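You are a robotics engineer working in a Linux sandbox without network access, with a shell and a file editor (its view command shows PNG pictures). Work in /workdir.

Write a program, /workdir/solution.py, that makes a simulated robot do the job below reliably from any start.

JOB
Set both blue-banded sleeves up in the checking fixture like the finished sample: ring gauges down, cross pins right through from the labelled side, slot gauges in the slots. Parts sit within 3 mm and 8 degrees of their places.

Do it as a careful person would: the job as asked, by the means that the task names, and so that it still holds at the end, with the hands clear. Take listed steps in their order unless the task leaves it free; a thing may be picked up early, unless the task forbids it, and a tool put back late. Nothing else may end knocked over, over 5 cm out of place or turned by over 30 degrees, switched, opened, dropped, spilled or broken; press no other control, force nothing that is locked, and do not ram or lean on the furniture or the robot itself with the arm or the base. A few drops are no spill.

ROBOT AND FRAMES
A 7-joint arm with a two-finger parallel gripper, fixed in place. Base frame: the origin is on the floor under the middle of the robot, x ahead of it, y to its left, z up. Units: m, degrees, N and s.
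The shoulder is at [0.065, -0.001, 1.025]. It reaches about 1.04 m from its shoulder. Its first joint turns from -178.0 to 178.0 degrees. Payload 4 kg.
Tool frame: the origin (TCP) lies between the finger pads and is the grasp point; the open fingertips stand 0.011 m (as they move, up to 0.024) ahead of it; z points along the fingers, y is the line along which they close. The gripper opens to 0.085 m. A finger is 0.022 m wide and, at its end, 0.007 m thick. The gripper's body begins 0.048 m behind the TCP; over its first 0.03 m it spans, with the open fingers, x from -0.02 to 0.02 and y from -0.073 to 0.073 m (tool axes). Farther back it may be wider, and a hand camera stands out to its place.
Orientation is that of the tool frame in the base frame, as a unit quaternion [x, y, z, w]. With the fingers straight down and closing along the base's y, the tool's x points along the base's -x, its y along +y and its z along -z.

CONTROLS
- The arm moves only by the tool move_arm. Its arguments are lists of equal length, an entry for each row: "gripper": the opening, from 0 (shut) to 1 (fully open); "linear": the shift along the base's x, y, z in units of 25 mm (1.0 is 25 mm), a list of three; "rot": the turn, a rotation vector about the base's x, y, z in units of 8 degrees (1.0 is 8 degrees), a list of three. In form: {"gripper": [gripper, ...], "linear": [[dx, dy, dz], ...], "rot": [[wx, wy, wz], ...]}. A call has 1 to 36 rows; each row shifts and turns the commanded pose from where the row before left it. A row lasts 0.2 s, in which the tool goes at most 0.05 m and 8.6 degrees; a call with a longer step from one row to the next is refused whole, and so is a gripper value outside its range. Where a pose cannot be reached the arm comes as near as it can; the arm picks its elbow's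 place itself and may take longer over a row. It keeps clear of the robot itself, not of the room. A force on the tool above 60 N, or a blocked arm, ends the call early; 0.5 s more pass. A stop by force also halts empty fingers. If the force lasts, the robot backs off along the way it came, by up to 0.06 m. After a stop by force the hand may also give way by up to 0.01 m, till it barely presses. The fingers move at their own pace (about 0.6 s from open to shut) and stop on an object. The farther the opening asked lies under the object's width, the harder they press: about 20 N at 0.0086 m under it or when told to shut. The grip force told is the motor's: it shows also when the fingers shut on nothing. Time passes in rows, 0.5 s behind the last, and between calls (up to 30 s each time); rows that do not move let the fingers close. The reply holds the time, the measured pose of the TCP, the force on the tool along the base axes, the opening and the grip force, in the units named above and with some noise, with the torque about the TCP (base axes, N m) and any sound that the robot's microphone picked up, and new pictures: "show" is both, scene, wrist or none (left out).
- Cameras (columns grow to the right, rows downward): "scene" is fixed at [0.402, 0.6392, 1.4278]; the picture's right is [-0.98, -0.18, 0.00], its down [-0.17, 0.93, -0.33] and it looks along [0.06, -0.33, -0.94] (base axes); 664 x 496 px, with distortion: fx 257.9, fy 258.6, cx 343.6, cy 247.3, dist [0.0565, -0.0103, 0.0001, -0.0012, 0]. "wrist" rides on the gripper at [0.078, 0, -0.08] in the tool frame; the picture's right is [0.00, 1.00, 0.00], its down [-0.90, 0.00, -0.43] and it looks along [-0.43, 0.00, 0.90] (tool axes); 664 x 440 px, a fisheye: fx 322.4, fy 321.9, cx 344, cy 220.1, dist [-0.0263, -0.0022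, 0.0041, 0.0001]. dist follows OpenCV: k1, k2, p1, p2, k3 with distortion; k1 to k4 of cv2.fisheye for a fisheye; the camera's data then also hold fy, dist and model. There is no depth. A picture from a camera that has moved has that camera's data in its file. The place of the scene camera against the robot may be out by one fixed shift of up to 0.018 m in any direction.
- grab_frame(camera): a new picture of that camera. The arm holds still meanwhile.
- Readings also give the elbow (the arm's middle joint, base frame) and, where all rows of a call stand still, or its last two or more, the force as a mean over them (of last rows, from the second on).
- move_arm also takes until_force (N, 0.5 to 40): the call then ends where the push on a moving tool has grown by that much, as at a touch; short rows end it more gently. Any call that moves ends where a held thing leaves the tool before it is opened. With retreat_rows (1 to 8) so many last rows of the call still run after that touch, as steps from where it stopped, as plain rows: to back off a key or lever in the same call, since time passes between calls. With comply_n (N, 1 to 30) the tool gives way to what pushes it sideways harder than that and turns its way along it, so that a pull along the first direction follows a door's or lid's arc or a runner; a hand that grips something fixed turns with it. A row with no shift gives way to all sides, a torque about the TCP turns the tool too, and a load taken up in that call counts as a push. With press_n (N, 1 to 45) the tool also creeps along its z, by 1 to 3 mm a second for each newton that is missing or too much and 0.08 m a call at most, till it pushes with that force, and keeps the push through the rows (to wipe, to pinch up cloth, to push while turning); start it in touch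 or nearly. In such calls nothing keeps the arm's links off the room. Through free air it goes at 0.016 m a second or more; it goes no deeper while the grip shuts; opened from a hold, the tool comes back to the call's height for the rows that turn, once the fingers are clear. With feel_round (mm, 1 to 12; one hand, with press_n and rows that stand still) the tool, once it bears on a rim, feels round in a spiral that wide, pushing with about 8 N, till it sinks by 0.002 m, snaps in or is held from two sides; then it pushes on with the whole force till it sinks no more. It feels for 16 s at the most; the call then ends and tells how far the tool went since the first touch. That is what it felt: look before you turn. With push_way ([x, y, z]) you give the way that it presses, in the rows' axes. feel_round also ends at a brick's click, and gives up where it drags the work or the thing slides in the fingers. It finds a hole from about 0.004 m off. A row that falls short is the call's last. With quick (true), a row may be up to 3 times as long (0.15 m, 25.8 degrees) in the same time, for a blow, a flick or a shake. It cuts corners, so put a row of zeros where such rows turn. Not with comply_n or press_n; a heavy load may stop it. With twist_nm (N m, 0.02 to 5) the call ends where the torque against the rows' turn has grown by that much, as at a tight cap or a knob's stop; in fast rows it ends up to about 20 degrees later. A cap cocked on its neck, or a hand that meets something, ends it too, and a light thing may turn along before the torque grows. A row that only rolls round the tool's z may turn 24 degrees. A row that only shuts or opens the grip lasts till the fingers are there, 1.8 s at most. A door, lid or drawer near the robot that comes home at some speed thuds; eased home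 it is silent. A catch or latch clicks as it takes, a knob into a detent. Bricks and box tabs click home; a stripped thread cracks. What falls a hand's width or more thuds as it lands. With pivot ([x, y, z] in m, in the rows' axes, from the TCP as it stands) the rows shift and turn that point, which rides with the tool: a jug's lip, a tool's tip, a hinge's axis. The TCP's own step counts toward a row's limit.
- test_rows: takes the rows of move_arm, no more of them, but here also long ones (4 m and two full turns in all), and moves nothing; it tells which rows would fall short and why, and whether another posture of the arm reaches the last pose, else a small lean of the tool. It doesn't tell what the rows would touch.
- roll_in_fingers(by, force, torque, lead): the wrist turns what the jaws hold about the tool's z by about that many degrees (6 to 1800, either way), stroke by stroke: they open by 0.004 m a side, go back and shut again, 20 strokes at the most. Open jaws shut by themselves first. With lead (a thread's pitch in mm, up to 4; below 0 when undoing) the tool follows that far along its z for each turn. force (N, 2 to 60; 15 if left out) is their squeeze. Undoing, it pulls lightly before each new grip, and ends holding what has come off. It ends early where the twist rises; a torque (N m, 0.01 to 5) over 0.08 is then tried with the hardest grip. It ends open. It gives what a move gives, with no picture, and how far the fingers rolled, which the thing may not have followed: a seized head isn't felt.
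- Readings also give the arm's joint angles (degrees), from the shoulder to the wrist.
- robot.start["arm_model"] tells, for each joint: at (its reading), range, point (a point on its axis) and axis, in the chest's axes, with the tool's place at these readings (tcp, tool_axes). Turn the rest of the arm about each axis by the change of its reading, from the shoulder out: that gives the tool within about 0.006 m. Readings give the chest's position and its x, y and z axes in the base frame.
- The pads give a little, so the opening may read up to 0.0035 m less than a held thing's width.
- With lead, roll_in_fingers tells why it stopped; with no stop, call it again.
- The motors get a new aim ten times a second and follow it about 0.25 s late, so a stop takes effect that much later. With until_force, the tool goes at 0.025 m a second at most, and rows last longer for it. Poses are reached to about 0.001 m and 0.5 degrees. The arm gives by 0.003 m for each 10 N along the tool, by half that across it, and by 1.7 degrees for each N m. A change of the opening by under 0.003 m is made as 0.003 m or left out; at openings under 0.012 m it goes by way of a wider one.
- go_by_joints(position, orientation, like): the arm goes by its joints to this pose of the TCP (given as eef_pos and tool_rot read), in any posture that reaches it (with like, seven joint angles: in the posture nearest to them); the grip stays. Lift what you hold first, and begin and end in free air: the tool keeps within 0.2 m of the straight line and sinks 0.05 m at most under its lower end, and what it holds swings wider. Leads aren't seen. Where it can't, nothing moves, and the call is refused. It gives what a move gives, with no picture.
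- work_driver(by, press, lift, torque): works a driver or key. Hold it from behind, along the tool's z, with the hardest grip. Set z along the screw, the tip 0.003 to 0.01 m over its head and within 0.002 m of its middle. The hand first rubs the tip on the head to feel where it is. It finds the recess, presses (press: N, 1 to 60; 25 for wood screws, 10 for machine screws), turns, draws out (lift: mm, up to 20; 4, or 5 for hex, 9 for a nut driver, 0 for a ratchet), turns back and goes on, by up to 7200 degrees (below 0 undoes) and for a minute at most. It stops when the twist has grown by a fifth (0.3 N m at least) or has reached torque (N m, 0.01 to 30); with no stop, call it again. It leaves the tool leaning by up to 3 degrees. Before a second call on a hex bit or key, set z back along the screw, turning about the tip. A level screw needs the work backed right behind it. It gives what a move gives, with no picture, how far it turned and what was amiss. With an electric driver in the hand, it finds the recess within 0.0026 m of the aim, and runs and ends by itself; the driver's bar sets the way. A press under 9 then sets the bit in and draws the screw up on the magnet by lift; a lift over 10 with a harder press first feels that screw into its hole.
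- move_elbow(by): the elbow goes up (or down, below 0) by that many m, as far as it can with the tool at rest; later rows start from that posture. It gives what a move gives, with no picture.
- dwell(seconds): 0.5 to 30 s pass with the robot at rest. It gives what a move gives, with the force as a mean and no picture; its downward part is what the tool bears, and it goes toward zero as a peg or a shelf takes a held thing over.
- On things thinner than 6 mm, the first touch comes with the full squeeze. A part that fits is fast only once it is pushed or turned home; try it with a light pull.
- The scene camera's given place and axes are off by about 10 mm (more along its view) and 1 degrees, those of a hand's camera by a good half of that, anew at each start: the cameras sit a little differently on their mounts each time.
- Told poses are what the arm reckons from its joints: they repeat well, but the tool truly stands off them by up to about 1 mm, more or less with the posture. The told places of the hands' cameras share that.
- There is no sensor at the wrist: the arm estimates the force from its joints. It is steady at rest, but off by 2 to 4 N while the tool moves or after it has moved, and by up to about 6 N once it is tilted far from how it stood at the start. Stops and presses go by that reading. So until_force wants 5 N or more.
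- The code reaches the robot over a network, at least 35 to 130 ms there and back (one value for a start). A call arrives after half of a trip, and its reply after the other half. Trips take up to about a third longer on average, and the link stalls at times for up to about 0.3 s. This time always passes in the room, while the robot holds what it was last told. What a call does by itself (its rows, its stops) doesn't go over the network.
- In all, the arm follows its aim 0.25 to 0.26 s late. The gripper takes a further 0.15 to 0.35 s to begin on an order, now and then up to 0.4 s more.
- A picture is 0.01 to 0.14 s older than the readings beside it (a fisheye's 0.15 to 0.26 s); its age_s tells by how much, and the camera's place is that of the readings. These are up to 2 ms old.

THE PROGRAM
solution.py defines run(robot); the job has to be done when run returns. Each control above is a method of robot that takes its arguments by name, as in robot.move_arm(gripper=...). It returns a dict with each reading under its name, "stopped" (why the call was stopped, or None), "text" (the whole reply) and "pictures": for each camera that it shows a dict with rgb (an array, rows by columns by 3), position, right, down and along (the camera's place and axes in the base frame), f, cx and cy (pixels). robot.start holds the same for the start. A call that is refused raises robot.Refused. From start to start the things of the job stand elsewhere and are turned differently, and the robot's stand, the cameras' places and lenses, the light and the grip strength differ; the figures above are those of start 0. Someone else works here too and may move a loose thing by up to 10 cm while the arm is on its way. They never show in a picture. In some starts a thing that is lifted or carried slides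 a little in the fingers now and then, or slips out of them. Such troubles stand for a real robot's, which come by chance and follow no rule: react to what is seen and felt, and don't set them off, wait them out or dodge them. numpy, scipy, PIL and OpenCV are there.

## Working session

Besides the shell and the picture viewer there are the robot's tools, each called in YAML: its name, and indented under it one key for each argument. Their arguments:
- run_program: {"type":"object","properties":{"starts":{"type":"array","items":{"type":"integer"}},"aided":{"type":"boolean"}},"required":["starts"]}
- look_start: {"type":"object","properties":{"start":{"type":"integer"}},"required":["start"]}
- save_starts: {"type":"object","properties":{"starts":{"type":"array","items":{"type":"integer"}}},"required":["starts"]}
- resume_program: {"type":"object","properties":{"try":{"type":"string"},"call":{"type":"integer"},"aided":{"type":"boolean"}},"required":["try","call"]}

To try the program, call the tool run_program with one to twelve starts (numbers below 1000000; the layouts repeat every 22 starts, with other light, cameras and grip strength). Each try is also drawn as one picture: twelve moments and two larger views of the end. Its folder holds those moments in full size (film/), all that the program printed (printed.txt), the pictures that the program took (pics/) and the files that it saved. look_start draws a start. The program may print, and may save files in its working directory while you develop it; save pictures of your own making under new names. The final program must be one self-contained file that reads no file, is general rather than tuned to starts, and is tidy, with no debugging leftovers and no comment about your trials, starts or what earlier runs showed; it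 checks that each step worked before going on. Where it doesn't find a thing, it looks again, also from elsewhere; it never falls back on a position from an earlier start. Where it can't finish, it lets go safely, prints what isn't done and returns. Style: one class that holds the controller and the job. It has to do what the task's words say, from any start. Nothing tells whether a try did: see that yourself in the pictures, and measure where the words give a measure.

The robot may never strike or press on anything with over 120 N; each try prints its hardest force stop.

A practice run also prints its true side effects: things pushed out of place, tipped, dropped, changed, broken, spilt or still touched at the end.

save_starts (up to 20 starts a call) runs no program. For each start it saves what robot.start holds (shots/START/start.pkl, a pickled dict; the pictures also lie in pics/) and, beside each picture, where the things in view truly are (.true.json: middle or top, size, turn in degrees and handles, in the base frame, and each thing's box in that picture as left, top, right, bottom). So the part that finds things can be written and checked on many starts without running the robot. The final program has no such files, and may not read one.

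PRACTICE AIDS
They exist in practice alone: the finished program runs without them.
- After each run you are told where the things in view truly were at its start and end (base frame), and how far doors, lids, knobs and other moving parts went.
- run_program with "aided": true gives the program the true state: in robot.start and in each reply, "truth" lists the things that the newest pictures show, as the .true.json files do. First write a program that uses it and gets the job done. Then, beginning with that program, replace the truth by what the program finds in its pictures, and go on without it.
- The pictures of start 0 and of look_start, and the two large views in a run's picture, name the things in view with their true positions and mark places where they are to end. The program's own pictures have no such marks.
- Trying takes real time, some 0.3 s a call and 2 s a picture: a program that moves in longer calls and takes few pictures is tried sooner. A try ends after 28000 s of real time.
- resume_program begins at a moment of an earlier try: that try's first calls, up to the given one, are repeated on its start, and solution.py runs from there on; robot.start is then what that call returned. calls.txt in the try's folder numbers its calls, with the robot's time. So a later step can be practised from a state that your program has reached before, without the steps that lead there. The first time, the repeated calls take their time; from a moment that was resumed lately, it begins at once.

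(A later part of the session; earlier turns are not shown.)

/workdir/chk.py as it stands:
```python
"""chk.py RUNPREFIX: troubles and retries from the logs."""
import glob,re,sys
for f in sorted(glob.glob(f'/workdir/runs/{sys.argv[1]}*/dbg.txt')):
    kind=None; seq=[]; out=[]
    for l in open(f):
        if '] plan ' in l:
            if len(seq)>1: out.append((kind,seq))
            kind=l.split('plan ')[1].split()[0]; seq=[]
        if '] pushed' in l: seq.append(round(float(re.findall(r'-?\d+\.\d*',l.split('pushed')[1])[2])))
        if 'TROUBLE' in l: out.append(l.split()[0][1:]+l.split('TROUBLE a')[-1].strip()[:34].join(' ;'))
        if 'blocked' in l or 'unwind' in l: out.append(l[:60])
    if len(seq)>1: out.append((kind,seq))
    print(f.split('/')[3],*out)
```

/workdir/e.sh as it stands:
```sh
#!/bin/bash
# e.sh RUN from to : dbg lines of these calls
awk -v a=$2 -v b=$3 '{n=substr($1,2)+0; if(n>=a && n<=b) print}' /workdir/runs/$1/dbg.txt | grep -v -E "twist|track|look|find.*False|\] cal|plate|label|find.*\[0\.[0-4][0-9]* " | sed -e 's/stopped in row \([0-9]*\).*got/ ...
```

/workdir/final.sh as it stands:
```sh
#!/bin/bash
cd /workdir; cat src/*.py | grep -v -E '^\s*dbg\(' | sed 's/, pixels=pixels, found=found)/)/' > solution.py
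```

run_program:
  starts: [64,65,72,73,74,75,76,77,78,79,80,81]

```text
start 64: the program ran to its end; ended at 457 s after 197 calls; force stops 0; side effects: none; picture: runs/028_start64/film.png
truly, at the start (base frame, m): ring gauge middle [0.685, -0.008, 0.744], turned -44.0 degrees; blue-banded sleeve middle [0.763, 0.073, 0.764], turned 63.0 degrees; cross pin middle [0.507, 0.0, 0.743], turned -109.0 degrees; slot gauge middle [0.642, 0.093, 0.75], turned 21.0 degrees; ring gauge middle [0.629, -0.259, 0.744], turned -164.0 degrees; blue-banded sleeve middle [0.401, -0.171, 0.764], turned -132.0 degrees; cross pin middle [0.476, -0.079, 0.743], turned -98.0 degrees; slot gauge middle [0.318, -0.194, 0.75], turned 142.0 degrees; checking fixture middle [0.58, -0.127, 0.768], turned -135.0 degrees; glued sample middle [0.849, 0.127, 0.784], turned -135.0 degrees
truly, at the end (base frame, m): ring gauge middle [0.616, -0.092, 0.76], turned -44.0 degrees; blue-banded sleeve middle [0.616, -0.092, 0.78], turned 44.0 degrees; cross pin middle [0.604, -0.08, 0.788], turned -137.0 degrees; slot gauge middle [0.615, -0.092, 0.817], turned -46.0 degrees; ring gauge middle [0.545, -0.163, 0.76], turned -61.0 degrees; blue-banded sleeve middle [0.545, -0.163, 0.78], turned -135.0 degrees; cross pin middle [0.534, -0.152, 0.788], turned -135.0 degrees; slot gauge middle [0.545, -0.163, 0.817], turned 136.0 degrees; checking fixture middle [0.58, -0.127, 0.768], turned -135.0 degrees; bore plug middle [0.527, -0.385, 0.753], turned 135.0 degrees; bore plug middle [0.566, -0.375, 0.753], turned 135.0 degrees; pulse button middle [0.67, -0.398, 0.81], slid to -0.0 (shut 0.0, open 0.004)
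truly, parts that move: pulse button slides from 0 (shut) to 4 (open) mm: -0 at the start, -0 to -0 on the way, -0 at the end; demagnetiser power switch turns from 0 (shut) to 60 (open) degrees: 0 at the start, 0 to 0 on the way, 0 at the end; vice jaw slides from 0 (shut) to 36 (open) mm: 0 at the start, 0 to 0 on the way, 0 at the end; vice crank turns from 0 (shut) to 3240 (open) degrees: 0 at the start, 0 to 0 on the way, 0 at the end; comparator head slides from 0 (shut) to 42 (open) mm: 0.3 at the start, 0.3 to 0.3 on the way, 0.3 at the end; comparator power button slides from 0 (shut) to 4 (open) mm: -0 at the start, -0 to -0 on the way, -0 at the end
Trouble: a ring gauge was not gripped properly.
Both sleeves are set up.

start 65: the program ran to its end; ended at 471 s after 193 calls; force stops 0; side effects: none; picture: runs/028_start65/film.png
truly, at the start (base frame, m): ring gauge middle [0.34, -0.521, 0.744], turned -139.0 degrees; blue-banded sleeve middle [0.289, -0.309, 0.764], turned 118.0 degrees; cross pin middle [0.087, -0.468, 0.743], turned 18.0 degrees; slot gauge middle [0.199, -0.284, 0.75], turned -148.0 degrees; ring gauge middle [0.209, -0.677, 0.744], turned 147.0 degrees; blue-banded sleeve middle [0.025, -0.785, 0.764], turned -69.0 degrees; cross pin middle [0.013, -0.632, 0.743], turned 78.0 degrees; slot gauge middle [-0.059, -0.726, 0.75], turned -149.0 degrees; checking fixture middle [0.156, -0.552, 0.768], turned -135.0 degrees; glued sample middle [0.425, -0.298, 0.784], turned -135.0 degrees
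truly, at the end (base frame, m): ring gauge middle [0.191, -0.517, 0.76], turned -139.0 degrees; blue-banded sleeve middle [0.191, -0.517, 0.78], turned 137.0 degrees; cross pin middle [0.18, -0.506, 0.788], turned -135.0 degrees; slot gauge middle [0.191, -0.517, 0.817], turned -134.0 degrees; ring gauge middle [0.12, -0.587, 0.76], turned 146.0 degrees; blue-banded sleeve middle [0.12, -0.587, 0.78], turned -135.0 degrees; cross pin middle [0.11, -0.576, 0.788], turned -136.0 degrees; slot gauge middle [0.12, -0.587, 0.817], turned -135.0 degrees; checking fixture middle [0.156, -0.552, 0.768], turned -135.0 degrees; bore plug middle [0.103, -0.81, 0.753], turned 135.0 degrees; bore plug middle [0.141, -0.799, 0.753], turned 135.0 degrees; pulse button middle [0.245, -0.822, 0.81], slid to -0.0 (shut 0.0, open 0.004)
truly, parts that move: vice crank turns from 0 (shut) to 3240 (open) degrees: 0 at the start, 0 to 0 on the way, 0 at the end; vice jaw slides from 0 (shut) to 36 (open) mm: 0 at the start, 0 to 0 on the way, 0 at the end; pulse button slides from 0 (shut) to 4 (open) mm: -0 at the start, -0 to -0 on the way, -0 at the end; demagnetiser power switch turns from 0 (shut) to 60 (open) degrees: 0 at the start, 0 to 0 on the way, 0 at the end; comparator head slides from 0 (shut) to 42 (open) mm: 0.3 at the start, 0.3 to 0.3 on the way, 0.3 at the end; comparator power button slides from 0 (shut) to 4 (open) mm: -0 at the start, -0 to -0 on the way, -0 at the end
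Trouble: a ring gauge slipped out of the fingers.
Both sleeves are set up.

start 72: the program ran to its end; ended at 414 s after 192 calls; force stops 0; side effects: none; picture: runs/028_start72/film.png
truly, at the start (base frame, m): ring gauge middle [0.489, 0.372, 0.744], turned -65.0 degrees; blue-banded sleeve middle [0.422, 0.492, 0.764], turned -32.0 degrees; cross pin middle [0.461, 0.218, 0.743], turned -87.0 degrees; slot gauge middle [0.368, 0.348, 0.75], turned 167.0 degrees; ring gauge middle [0.727, 0.262, 0.744], turned 87.0 degrees; blue-banded sleeve middle [0.876, 0.033, 0.764], turned 0.0 degrees; cross pin middle [0.596, 0.113, 0.743], turned 87.0 degrees; slot gauge middle [0.702, 0.07, 0.75], turned -9.0 degrees
truly, at the end (base frame, m): ring gauge middle [0.552, 0.297, 0.76], turned -65.0 degrees; blue-banded sleeve middle [0.552, 0.297, 0.78], turned -44.0 degrees; cross pin middle [0.541, 0.287, 0.788], turned -45.0 degrees; slot gauge middle [0.552, 0.297, 0.817], turned 135.0 degrees; ring gauge middle [0.622, 0.227, 0.76], turned 87.0 degrees; blue-banded sleeve middle [0.622, 0.227, 0.78], turned -43.0 degrees; cross pin middle [0.611, 0.216, 0.788], turned -45.0 degrees; slot gauge middle [0.622, 0.227, 0.817], turned 47.0 degrees; checking fixture middle [0.587, 0.262, 0.768], turned -45.0 degrees; bore plug middle [0.845, 0.209, 0.753], turned -135.0 degrees; bore plug middle [0.834, 0.248, 0.753], turned -135.0 degrees; pulse button middle [0.858, 0.352, 0.81], slid to -0.0 (shut 0.0, open 0.004)
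truly, parts that move: pulse button slides from 0 (shut) to 4 (open) mm: -0 at the start, -0 to -0 on the way, -0 at the end; demagnetiser power switch turns from 0 (shut) to 60 (open) degrees: 0 at the start, 0 to 0 on the way, 0 at the end; vice jaw slides from 0 (shut) to 36 (open) mm: 0 at the start, 0 to 0 on the way, 0 at the end; vice crank turns from 0 (shut) to 3240 (open) degrees: 0 at the start, 0 to 0 on the way, 0 at the end; comparator head slides from 0 (shut) to 42 (open) mm: 0.3 at the start, 0.3 to 0.3 on the way, 0.3 at the end; comparator power button slides from 0 (shut) to 4 (open) mm: -0 at the start, -0 to -0 on the way, -0 at the end; comparator zero button slides from 0 (shut) to 4 (open) mm: -0 at the start, -0 to -0 on the way, -0 at the end; parts scale tare button slides from 0 (shut) to 2 (open) mm: -0 at the start, -0 to -0 on the way, -0 at the end
Both sleeves are set up.

start 73: the program ran to its end; ended at 413 s after 190 calls; force stops 0; side effects: none; picture: runs/028_start73/film.png
truly, at the start (base frame, m): ring gauge middle [0.643, 0.441, 0.744], turned -12.0 degrees; blue-banded sleeve middle [0.338, 0.418, 0.764], turned -153.0 degrees; cross pin middle [0.407, 0.271, 0.743], turned -32.0 degrees; slot gauge middle [0.429, 0.384, 0.75], turned -178.0 degrees; ring gauge middle [0.715, 0.258, 0.744], turned 133.0 degrees; blue-banded sleeve middle [0.819, 0.047, 0.764], turned -107.0 degrees; cross pin middle [0.577, 0.109, 0.743], turned 147.0 degrees; slot gauge middle [0.711, 0.145, 0.75], turned -167.0 degrees; glued sample middle [0.333, 0.531, 0.784], turned -45.0 degrees; checking fixture middle [0.587, 0.262, 0.768], turned -45.0 degrees; vice jaw middle [0.508, 0.68, 0.784], slid to 0.0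 (shut 0.0, open 0.036); vice crank middle [0.404, 0.784, 0.803], turned to 0.0 degrees (shut 0.0, open 3240.0)
truly, at the end (base frame, m): ring gauge middle [0.622, 0.226, 0.76], turned -147.0 degrees; blue-banded sleeve middle [0.552, 0.297, 0.78], turned -135.0 degrees; cross pin middle [0.54, 0.285, 0.788], turned -44.0 degrees; slot gauge middle [0.552, 0.297, 0.817], turned -135.0 degrees; ring gauge middle [0.552, 0.297, 0.76], turned 134.0 degrees; blue-banded sleeve middle [0.622, 0.226, 0.78], turned -46.0 degrees; cross pin middle [0.611, 0.216, 0.788], turned -46.0 degrees; slot gauge middle [0.622, 0.226, 0.817], turned -136.0 degrees; checking fixture middle [0.587, 0.262, 0.768], turned -45.0 degrees; bore plug middle [0.845, 0.209, 0.753], turned -135.0 degrees; bore plug middle [0.834, 0.248, 0.753], turned -135.0 degrees; pulse button middle [0.858, 0.352, 0.81], slid to -0.0 (shut 0.0, open 0.004)
truly, parts that move: vice jaw slides from 0 (shut) to 36 (open) mm: 0 at the start, 0 to 0 on the way, 0 at the end; vice crank turns from 0 (shut) to 3240 (open) degrees: 0 at the start, 0 to 0 on the way, 0 at the end; pulse button slides from 0 (shut) to 4 (open) mm: -0 at the start, -0 to -0 on the way, -0 at the end; demagnetiser power switch turns from 0 (shut) to 60 (open) degrees: 0 at the start, 0 to 0 on the way, 0 at the end; comparator head slides from 0 (shut) to 42 (open) mm: 0.3 at the start, 0.3 to 0.3 on the way, 0.3 at the end; comparator power button slides from 0 (shut) to 4 (open) mm: -0 at the start, -0 to -0 on the way, -0 at the end; comparator zero button slides from 0 (shut) to 4 (open) mm: -0 at the start, -0 to -0 on the way, -0 at the end
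Both sleeves are set up.

start 74: the program ran to its end; ended at 408 s after 192 calls; force stops 0; side effects: none; picture: runs/028_start74/film.png
truly, at the start (base frame, m): ring gauge middle [0.484, 0.543, 0.744], turned -9.0 degrees; blue-banded sleeve middle [0.352, 0.512, 0.764], turned 44.0 degrees; cross pin middle [0.505, 0.342, 0.743], turned 72.0 degrees; slot gauge middle [0.392, 0.394, 0.75], turned 108.0 degrees; ring gauge middle [0.695, 0.29, 0.744], turned -35.0 degrees; blue-banded sleeve middle [0.859, 0.193, 0.764], turned -122.0 degrees; cross pin middle [0.586, 0.252, 0.743], turned 168.0 degrees; slot gauge middle [0.801, 0.153, 0.75], turned -14.0 degrees; glued sample middle [0.333, 0.672, 0.784], turned -45.0 degrees
truly, at the end (base frame, m): ring gauge middle [0.552, 0.438, 0.76], turned -9.0 degrees; blue-banded sleeve middle [0.552, 0.439, 0.78], turned 48.0 degrees; cross pin middle [0.542, 0.428, 0.788], turned -43.0 degrees; slot gauge middle [0.552, 0.438, 0.817], turned 138.0 degrees; ring gauge middle [0.623, 0.368, 0.76], turned -35.0 degrees; blue-banded sleeve middle [0.622, 0.368, 0.78], turned -44.0 degrees; cross pin middle [0.611, 0.356, 0.788], turned -43.0 degrees; slot gauge middle [0.622, 0.368, 0.817], turned 45.0 degrees; checking fixture middle [0.587, 0.403, 0.768], turned -45.0 degrees; bore plug middle [0.845, 0.35, 0.753], turned -135.0 degrees; bore plug middle [0.834, 0.389, 0.753], turned -135.0 degrees; pulse button middle [0.858, 0.493, 0.81], slid to -0.0 (shut 0.0, open 0.004)
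truly, parts that move: pulse button slides from 0 (shut) to 4 (open) mm: -0 at the start, -0 to -0 on the way, -0 at the end; demagnetiser power switch turns from 0 (shut) to 60 (open) degrees: 0 at the start, 0 to 0 on the way, 0 at the end; vice jaw slides from 0 (shut) to 36 (open) mm: 0 at the start, 0 to 0 on the way, 0 at the end; vice crank turns from 0 (shut) to 3240 (open) degrees: 0 at the start, 0 to 0 on the way, 0 at the end; comparator head slides from 0 (shut) to 42 (open) mm: 0.3 at the start, 0.3 to 0.3 on the way, 0.3 at the end; comparator power button slides from 0 (shut) to 4 (open) mm: -0 at the start, -0 to -0 on the way, -0 at the end; comparator zero button slides from 0 (shut) to 4 (open) mm: -0 at the start, -0 to -0 on the way, -0 at the end
Both sleeves are set up.

start 75: the program ran to its end; ended at 419 s after 196 calls; force stops 0; side effects: none; picture: runs/028_start75/film.png
truly, at the start (base frame, m): ring gauge middle [0.529, 0.421, 0.744], turned 166.0 degrees; blue-banded sleeve middle [0.344, 0.326, 0.764], turned 73.0 degrees; cross pin middle [0.406, 0.273, 0.743], turned 115.0 degrees; slot gauge middle [0.442, 0.386, 0.75], turned -170.0 degrees; ring gauge middle [0.763, 0.266, 0.744], turned -130.0 degrees; blue-banded sleeve middle [0.777, 0.036, 0.764], turned 141.0 degrees; cross pin middle [0.673, 0.066, 0.743], turned -95.0 degrees; slot gauge middle [0.726, 0.0, 0.75], turned -127.0 degrees; glued sample middle [0.368, 0.496, 0.784], turned -45.0 degrees
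truly, at the end (base frame, m): ring gauge middle [0.587, 0.262, 0.76], turned 166.0 degrees; blue-banded sleeve middle [0.587, 0.262, 0.78], turned 45.0 degrees; cross pin middle [0.577, 0.251, 0.788], turned -44.0 degrees; slot gauge middle [0.587, 0.262, 0.817], turned -136.0 degrees; ring gauge middle [0.659, 0.191, 0.76], turned -130.0 degrees; blue-banded sleeve middle [0.658, 0.191, 0.78], turned 136.0 degrees; cross pin middle [0.647, 0.18, 0.788], turned -43.0 degrees; slot gauge middle [0.658, 0.191, 0.817], turned -44.0 degrees; checking fixture middle [0.622, 0.226, 0.768], turned -45.0 degrees; bore plug middle [0.88, 0.173, 0.753], turned -135.0 degrees; bore plug middle [0.87, 0.212, 0.753], turned -135.0 degrees; pulse button middle [0.893, 0.316, 0.81], slid to -0.0 (shut 0.0, open 0.004)
truly, parts that move: vice jaw slides from 0 (shut) to 36 (open) mm: 0 at the start, 0 to 0 on the way, 0 at the end; vice crank turns from 0 (shut) to 3240 (open) degrees: 0 at the start, 0 to 0 on the way, 0 at the end; pulse button slides from 0 (shut) to 4 (open) mm: -0 at the start, -0 to -0 on the way, -0 at the end; demagnetiser power switch turns from 0 (shut) to 60 (open) degrees: 0 at the start, 0 to 0 on the way, 0 at the end; comparator head slides from 0 (shut) to 42 (open) mm: 0.3 at the start, 0.3 to 0.3 on the way, 0.3 at the end; comparator power button slides from 0 (shut) to 4 (open) mm: -0 at the start, -0 to -0 on the way, -0 at the end
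Both sleeves are set up.

start 76: the program ran to its end; ended at 413 s after 175 calls; force stops 0; side effects: none; picture: runs/028_start76/film.png
truly, at the start (base frame, m): ring gauge middle [0.556, 0.447, 0.744], turned 0.0 degrees; blue-banded sleeve middle [0.398, 0.688, 0.764], turned 134.0 degrees; cross pin middle [0.305, 0.524, 0.743], turned 130.0 degrees; slot gauge middle [0.436, 0.612, 0.75], turned 125.0 degrees; ring gauge middle [0.49, 0.338, 0.744], turned -133.0 degrees; blue-banded sleeve middle [0.312, 0.237, 0.764], turned -138.0 degrees; cross pin middle [0.264, 0.356, 0.743], turned 106.0 degrees; slot gauge middle [0.402, 0.133, 0.75], turned 178.0 degrees; checking fixture middle [0.4, 0.42, 0.768], turned -90.0 degrees; bore plug middle [0.545, 0.2, 0.753], turned 180.0 degrees; bore plug middle [0.565, 0.235, 0.753], turned 180.0 degrees; pulse button middle [0.655, 0.292, 0.81], slid to -0.0 (shut 0.0, open 0.004)
truly, at the end (base frame, m): ring gauge middle [0.4, 0.47, 0.76], turned 0.0 degrees; blue-banded sleeve middle [0.4, 0.47, 0.78], turned 91.0 degrees; cross pin middle [0.385, 0.47, 0.788], turned -90.0 degrees; slot gauge middle [0.4, 0.469, 0.817], turned 180.0 degrees; ring gauge middle [0.401, 0.37, 0.76], turned 137.0 degrees; blue-banded sleeve middle [0.401, 0.37, 0.78], turned -91.0 degrees; cross pin middle [0.385, 0.37, 0.788], turned -91.0 degrees; slot gauge middle [0.401, 0.37, 0.817], turned 178.0 degrees; checking fixture middle [0.4, 0.42, 0.768], turned -90.0 degrees; bore plug middle [0.545, 0.2, 0.753], turned 180.0 degrees; bore plug middle [0.565, 0.235, 0.753], turned 180.0 degrees; pulse button middle [0.655, 0.292, 0.81], slid to -0.0 (shut 0.0, open 0.004)
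truly, parts that move: pulse button slides from 0 (shut) to 4 (open) mm: -0 at the start, -0 to -0 on the way, -0 at the end; demagnetiser power switch turns from 0 (shut) to 60 (open) degrees: 0 at the start, 0 to 0 on the way, 0 at the end; comparator head slides from 0 (shut) to 42 (open) mm: 0.3 at the start, 0.3 to 0.3 on the way, 0.3 at the end; comparator power button slides from 0 (shut) to 4 (open) mm: -0 at the start, -0 to -0 on the way, -0 at the end; vice jaw slides from 0 (shut) to 36 (open) mm: 0 at the start, 0 to 0 on the way, 0 at the end; vice crank turns from 0 (shut) to 3240 (open) degrees: 0 at the start, 0 to 0 on the way, 0 at the end; comparator zero button slides from 0 (shut) to 4 (open) mm: -0 at the start, -0 to -0 on the way, -0 at the end
Both sleeves are set up.

start 77: the program ran to its end; ended at 436 s after 190 calls; force stops 0; side effects: none; picture: runs/028_start77/film.png
truly, at the start (base frame, m): ring gauge middle [0.695, 0.373, 0.744], turned -147.0 degrees; blue-banded sleeve middle [0.431, 0.35, 0.764], turned 0.0 degrees; cross pin middle [0.409, 0.165, 0.743], turned 52.0 degrees; slot gauge middle [0.34, 0.271, 0.75], turned -118.0 degrees; ring gauge middle [0.748, 0.06, 0.744], turned -134.0 degrees; blue-banded sleeve middle [0.84, 0.05, 0.764], turned 37.0 degrees; cross pin middle [0.639, 0.013, 0.743], turned 135.0 degrees; slot gauge middle [0.725, -0.045, 0.75], turned 131.0 degrees; checking fixture middle [0.622, 0.156, 0.768], turned -45.0 degrees
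truly, at the end (base frame, m): ring gauge middle [0.657, 0.121, 0.76], turned -24.0 degrees; blue-banded sleeve middle [0.587, 0.192, 0.78], turned -44.0 degrees; cross pin middle [0.577, 0.18, 0.788], turned -43.0 degrees; slot gauge middle [0.587, 0.191, 0.817], turned -133.0 degrees; ring gauge middle [0.588, 0.191, 0.76], turned -135.0 degrees; blue-banded sleeve middle [0.658, 0.121, 0.78], turned 133.0 degrees; cross pin middle [0.647, 0.11, 0.788], turned -48.0 degrees; slot gauge middle [0.658, 0.121, 0.817], turned 133.0 degrees; checking fixture middle [0.622, 0.156, 0.768], turned -45.0 degrees; bore plug middle [0.88, 0.103, 0.753], turned -135.0 degrees; bore plug middle [0.87, 0.142, 0.753], turned -135.0 degrees; pulse button middle [0.893, 0.246, 0.81], slid to -0.0 (shut 0.0, open 0.004)
truly, parts that move: vice jaw slides from 0 (shut) to 36 (open) mm: 0 at the start, 0 to 0 on the way, 0 at the end; pulse button slides from 0 (shut) to 4 (open) mm: -0 at the start, -0 to -0 on the way, -0 at the end; demagnetiser power switch turns from 0 (shut) to 60 (open) degrees: 0 at the start, 0 to 0 on the way, 0 at the end; vice crank turns from 0 (shut) to 3240 (open) degrees: 0 at the start, 0 to 0 on the way, 0 at the end; comparator head slides from 0 (shut) to 42 (open) mm: 0.3 at the start, 0.3 to 0.3 on the way, 0.3 at the end; comparator power button slides from 0 (shut) to 4 (open) mm: -0 at the start, -0 to -0 on the way, -0 at the end
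Both sleeves are set up.

start 78: the program ran to its end; ended at 561 s after 258 calls; force stops 0; side effects: none; picture: runs/028_start78/film.png
truly, at the start (base frame, m): ring gauge middle [0.517, 0.49, 0.744], turned 85.0 degrees; blue-banded sleeve middle [0.344, 0.389, 0.764], turned 24.0 degrees; cross pin middle [0.465, 0.318, 0.743], turned -22.0 degrees; slot gauge middle [0.398, 0.485, 0.75], turned 46.0 degrees; ring gauge middle [0.69, 0.417, 0.744], turned 86.0 degrees; blue-banded sleeve middle [0.75, 0.057, 0.764], turned -107.0 degrees; cross pin middle [0.619, 0.088, 0.743], turned 17.0 degrees; slot gauge middle [0.622, 0.183, 0.75], turned 73.0 degrees; glued sample middle [0.333, 0.602, 0.784], turned -45.0 degrees; checking fixture middle [0.587, 0.332, 0.768], turned -45.0 degrees
truly, at the end (base frame, m): ring gauge middle [0.553, 0.368, 0.76], turned 85.0 degrees; blue-banded sleeve middle [0.552, 0.368, 0.78], turned 45.0 degrees; cross pin middle [0.54, 0.356, 0.788], turned -45.0 degrees; slot gauge middle [0.552, 0.368, 0.817], turned 136.0 degrees; ring gauge middle [0.623, 0.297, 0.76], turned -127.0 degrees; blue-banded sleeve middle [0.623, 0.297, 0.78], turned -44.0 degrees; cross pin middle [0.612, 0.286, 0.788], turned -43.0 degrees; slot gauge middle [0.623, 0.297, 0.817], turned 136.0 degrees; checking fixture middle [0.587, 0.332, 0.768], turned -45.0 degrees; bore plug middle [0.845, 0.279, 0.753], turned -135.0 degrees; bore plug middle [0.834, 0.318, 0.753], turned -135.0 degrees; pulse button middle [0.858, 0.422, 0.81], slid to -0.0 (shut 0.0, open 0.004)
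truly, parts that move: pulse button slides from 0 (shut) to 4 (open) mm: -0 at the start, -0 to -0 on the way, -0 at the end; demagnetiser power switch turns from 0 (shut) to 60 (open) degrees: 0 at the start, 0 to 0 on the way, 0 at the end; vice jaw slides from 0 (shut) to 36 (open) mm: 0 at the start, 0 to 0 on the way, 0 at the end; vice crank turns from 0 (shut) to 3240 (open) degrees: 0 at the start, 0 to 0 on the way, 0 at the end; comparator head slides from 0 (shut) to 42 (open) mm: 0.3 at the start, 0.3 to 0.3 on the way, 0.3 at the end; comparator power button slides from 0 (shut) to 4 (open) mm: -0 at the start, -0 to -0 on the way, -0 at the end
Trouble: a ring gauge slipped out of the fingers.
Trouble: a ring gauge slipped out of the fingers.
Trouble: a slot gauge slipped out of the fingers.
Trouble: a slot gauge slipped out of the fingers.
Both sleeves are set up.

start 79: the program ran to its end; ended at 436 s after 202 calls; force stops 0; side effects: none; picture: runs/028_start79/film.png
truly, at the start (base frame, m): ring gauge middle [0.681, 0.37, 0.744], turned 65.0 degrees; blue-banded sleeve middle [0.477, 0.449, 0.764], turned -49.0 degrees; cross pin middle [0.459, 0.236, 0.743], turned -28.0 degrees; slot gauge middle [0.418, 0.349, 0.75], turned 127.0 degrees; ring gauge middle [0.739, 0.099, 0.744], turned 31.0 degrees; blue-banded sleeve middle [0.905, 0.057, 0.764], turned -117.0 degrees; cross pin middle [0.615, 0.028, 0.743], turned -169.0 degrees; slot gauge middle [0.807, -0.008, 0.75], turned -146.0 degrees
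truly, at the end (base frame, m): ring gauge middle [0.588, 0.262, 0.76], turned -174.0 degrees; blue-banded sleeve middle [0.588, 0.262, 0.78], turned -45.0 degrees; cross pin middle [0.575, 0.25, 0.788], turned -46.0 degrees; slot gauge middle [0.588, 0.261, 0.817], turned 135.0 degrees; ring gauge middle [0.658, 0.191, 0.76], turned 31.0 degrees; blue-banded sleeve middle [0.658, 0.191, 0.78], turned -44.0 degrees; cross pin middle [0.646, 0.18, 0.788], turned -46.0 degrees; slot gauge middle [0.658, 0.191, 0.817], turned -135.0 degrees; checking fixture middle [0.622, 0.226, 0.768], turned -45.0 degrees; bore plug middle [0.88, 0.173, 0.753], turned -135.0 degrees; bore plug middle [0.87, 0.212, 0.753], turned -135.0 degrees; pulse button middle [0.893, 0.316, 0.81], slid to -0.0 (shut 0.0, open 0.004)
truly, parts that move: pulse button slides from 0 (shut) to 4 (open) mm: -0 at the start, -0 to -0 on the way, -0 at the end; demagnetiser power switch turns from 0 (shut) to 60 (open) degrees: 0 at the start, 0 to 0 on the way, 0 at the end; vice jaw slides from 0 (shut) to 36 (open) mm: 0 at the start, 0 to 0 on the way, 0 at the end; vice crank turns from 0 (shut) to 3240 (open) degrees: 0 at the start, 0 to 0 on the way, 0 at the end; comparator head slides from 0 (shut) to 42 (open) mm: 0.3 at the start, 0.3 to 0.3 on the way, 0.3 at the end; comparator zero button slides from 0 (shut) to 4 (open) mm: -0 at the start, -0 to -0 on the way, -0 at the end; comparator power button slides from 0 (shut) to 4 (open) mm: -0 at the start, -0 to -0 on the way, -0 at the end
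Both sleeves are set up.

start 80: the program ran to its end; ended at 576 s after 221 calls; force stops 0; side effects: none; picture: runs/028_start80/film.png
truly, at the start (base frame, m): ring gauge middle [0.695, 0.273, 0.744], turned -165.0 degrees; blue-banded sleeve middle [0.295, 0.322, 0.764], turned -45.0 degrees; cross pin middle [0.44, 0.124, 0.743], turned -24.0 degrees; slot gauge middle [0.288, 0.221, 0.75], turned 40.0 degrees; ring gauge middle [0.711, 0.091, 0.744], turned -76.0 degrees; blue-banded sleeve middle [0.633, 0.021, 0.764], turned 51.0 degrees; cross pin middle [0.681, -0.036, 0.743], turned -44.0 degrees; slot gauge middle [0.741, -0.062, 0.75], turned 93.0 degrees; checking fixture middle [0.552, 0.156, 0.768], turned -45.0 degrees
truly, at the end (base frame, m): ring gauge middle [0.517, 0.191, 0.76], turned -177.0 degrees; blue-banded sleeve middle [0.587, 0.121, 0.78], turned 46.0 degrees; cross pin middle [0.506, 0.18, 0.788], turned -45.0 degrees; slot gauge middle [0.516, 0.191, 0.817], turned 43.0 degrees; ring gauge middle [0.587, 0.121, 0.76], turned -76.0 degrees; blue-banded sleeve middle [0.516, 0.191, 0.78], turned 45.0 degrees; cross pin middle [0.576, 0.11, 0.788], turned -45.0 degrees; slot gauge middle [0.587, 0.12, 0.817], turned -134.0 degrees; checking fixture middle [0.552, 0.156, 0.768], turned -45.0 degrees; bore plug middle [0.81, 0.103, 0.753], turned -135.0 degrees; bore plug middle [0.799, 0.142, 0.753], turned -135.0 degrees; pulse button middle [0.822, 0.246, 0.81], slid to -0.0 (shut 0.0, open 0.004)
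truly, parts that move: pulse button slides from 0 (shut) to 4 (open) mm: -0 at the start, -0 to -0 on the way, -0 at the end; demagnetiser power switch turns from 0 (shut) to 60 (open) degrees: 0 at the start, 0 to 0 on the way, 0 at the end; vice jaw slides from 0 (shut) to 36 (open) mm: 0 at the start, 0 to 0 on the way, 0 at the end; vice crank turns from 0 (shut) to 3240 (open) degrees: 0 at the start, 0 to 0 on the way, 0 at the end; comparator head slides from 0 (shut) to 42 (open) mm: 0.3 at the start, 0.3 to 0.3 on the way, 0.3 at the end; comparator power button slides from 0 (shut) to 4 (open) mm: -0 at the start, -0 to -0 on the way, -0 at the end; comparator zero button slides from 0 (shut) to 4 (open) mm: -0 at the start, -0 to -0 on the way, -0 at the end
Trouble: a sleeve was not gripped properly.
Trouble: a ring gauge had to be drawn clear.
Trouble: a ring gauge slipped out of the fingers.
Both sleeves are set up.

start 81: the program ran to its end; ended at 450 s after 203 calls; force stops 0; side effects: none; picture: runs/028_start81/film.png
truly, at the start (base frame, m): ring gauge middle [0.127, 0.689, 0.744], turned -176.0 degrees; blue-banded sleeve middle [-0.006, 0.427, 0.764], turned -18.0 degrees; cross pin middle [0.118, 0.517, 0.743], turned 79.0 degrees; slot gauge middle [0.015, 0.357, 0.75], turned 36.0 degrees; ring gauge middle [0.47, 0.497, 0.744], turned -29.0 degrees; blue-banded sleeve middle [0.497, 0.413, 0.764], turned -99.0 degrees; cross pin middle [0.439, 0.401, 0.743], turned 166.0 degrees; slot gauge middle [0.561, 0.398, 0.75], turned 117.0 degrees; checking fixture middle [0.28, 0.5, 0.768], turned 0.0 degrees
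truly, at the end (base frame, m): ring gauge middle [0.23, 0.5, 0.76], turned -70.0 degrees; blue-banded sleeve middle [0.23, 0.5, 0.78], turned 0.0 degrees; cross pin middle [0.23, 0.486, 0.788], turned 0.0 degrees; slot gauge middle [0.231, 0.5, 0.817], turned 0.0 degrees; ring gauge middle [0.33, 0.5, 0.76], turned -29.0 degrees; blue-banded sleeve middle [0.33, 0.5, 0.78], turned -90.0 degrees; cross pin middle [0.33, 0.485, 0.788], turned -1.0 degrees; slot gauge middle [0.331, 0.5, 0.817], turned -180.0 degrees; checking fixture middle [0.28, 0.5, 0.768], turned 0.0 degrees; bore plug middle [0.5, 0.645, 0.753], turned -90.0 degrees; bore plug middle [0.465, 0.665, 0.753], turned -90.0 degrees; pulse button middle [0.408, 0.755, 0.81], slid to -0.0 (shut 0.0, open 0.004)
truly, parts that move: pulse button slides from 0 (shut) to 4 (open) mm: -0 at the start, -0 to -0 on the way, -0 at the end; demagnetiser power switch turns from 0 (shut) to 60 (open) degrees: 0 at the start, 0 to 0 on the way, 0 at the end; vice jaw slides from 0 (shut) to 36 (open) mm: 0 at the start, 0 to 0 on the way, 0 at the end; vice crank turns from 0 (shut) to 3240 (open) degrees: 0 at the start, 0 to 0 on the way, 0 at the end; comparator head slides from 0 (shut) to 42 (open) mm: 0.3 at the start, 0.3 to 0.3 on the way, 0.3 at the end; comparator power button slides from 0 (shut) to 4 (open) mm: -0 at the start, -0 to -0 on the way, -0 at the end
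Trouble: a sleeve is no longer where it was.
Both sleeves are set up.
```

```bash
cd /workdir && python chk.py 028; for r in 028_start64 028_start80; do n=$(grep -m1 "gripped properly" runs/$r/dbg.txt | sed 's/\[\([0-9]*\).*/\1/'); echo $r; ./e.sh $r $((n-8)) $((n+9)) | grep -v "find [^rs]\|find slot\|find sample"; done; grep -B8 "drawn clear" runs/028_start80/dbg.txt | grep -v look | cut -c1-130
```

```text
028_start64 82 ring gauge was not gripped properl;
028_start65 86 ring gauge slipped out of the fing;
028_start72
028_start73
028_start74
028_start75
028_start76 [11 40s] unwind [68.5, 50.6, 66.9, 51.1, -47.8, 104.1, -22.2
028_start77 [9 30s] unwind [-31.4, 44.6, -62.5, 67.4, 23.6, 91.4, 100.8]
028_start78 63 ring gauge slipped out of the fing; 91 ring gauge slipped out of the fing; 161 slot gauge slipped out of the fing; 174 slot gauge slipped out of the fing;
028_start79 ('ring', [51, 1])
028_start80 [11 39s] unwind [-137.0, -51.4, -109.3, 52.3, -44.5, 103.3,  31 sleeve was not gripped properly; 83 ring gauge had to be drawn clear; 96 ring gauge slipped out of the fing;
028_start81 43 sleeve is no longer where it was;
028_start64
[75] inspect ring gauge [0.75 0.94] [('left', ([ -1.32, 0.69, 0.26, 0.87, -0.16, 134.88]))]
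[75] plan ring gauge 2.3 2.3 open 0.078 0.009 lean 0.0 heading 70.0
[77] hover ring gauge [0.87 0.72] [ 0.09 -0.49 -0. -0. 0. -0. ]
[81] shut 0.0 20.3 [ 0.98 -0.72 3.36]
[82] TROUBLE a ring gauge was not gripped properly
[88] find ring gauge [ 668.91 -213.84 735.08] [ 0. -0. 1.] [0.92 0.68] True True
[88] plan ring gauge 0.8 0.9 open 0.078 0.009 lean 0.0 heading -120.0
[90] hover ring gauge [0.87 0.77] [ 0.03 0.33 -0. -0. 0. 0. ]
028_start80
[24] find sleeve [295.28 321.63 734.6 ] [0. 0. 1.] [0.75 0.6 ] True True
[24] find sleeve [633.28 20.86 734.6 ] [-0. -0. 1.] [0.77 0.49] True True
[24] find ring gauge [711.93 90.57 734.6 ] [-0. 0. 1.] [0.89 0.78] True True
[24] find ring gauge [696.11 273.58 734.6 ] [-0. -0. 1.] [0.84 0.57] True True
[24] plan sleeve 0.0 0.2 open 0.056 0.042 lean 0.0 heading -3.0
[26] hover sleeve [0.69 0.6 ] [ 0.42 -0.07 -0. -0. 0. -0. ]
[30] shut 0.0 31.2 [-0. 0.08 0.29]
[31] TROUBLE a sleeve was not gripped properly
[37] find sleeve [557.95 42.63 734.89] [-0. -0. 1.] [0.73 0.46] True True
[37] plan sleeve 0.8 1.2 open 0.056 0.042 lean 0.0 heading 97.0
[39] hover sleeve [0.65 0.58] [-0.01 0.26 -0. -0. -0. -0. ]
[73 198s] plan ring gauge 18.6 20.5 open 0.078 0.009000000000000001 lean 25.0 heading -134.0
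[79 212s] hover ring gauge [0.8 0.6] [ 0.51 -0.43  0.    0.   -0.    0.  ]
[79 212s] plan ring gauge 12.5 14.7 open 0.078 0.009000000000000001 lean 30.0 heading -121.0
[79 212s] drag plan 7.18548960852445 [240 -20] [-0.07  0.    0.  ]
[79 212s] plan ring gauge 0.9 1.4 open 0.078 0.009000000000000001 lean 0.0 heading -91.0
[83 233s] TROUBLE a ring gauge had to be drawn clear
```

```bash
cd /workdir && ./final.sh && python lint.py && cp solution.py final_v2.py && python -c "import solution" && grep -c dbg solution.py
```

```text
unused def __init__
no doc __init__
1422 lines False
0
```

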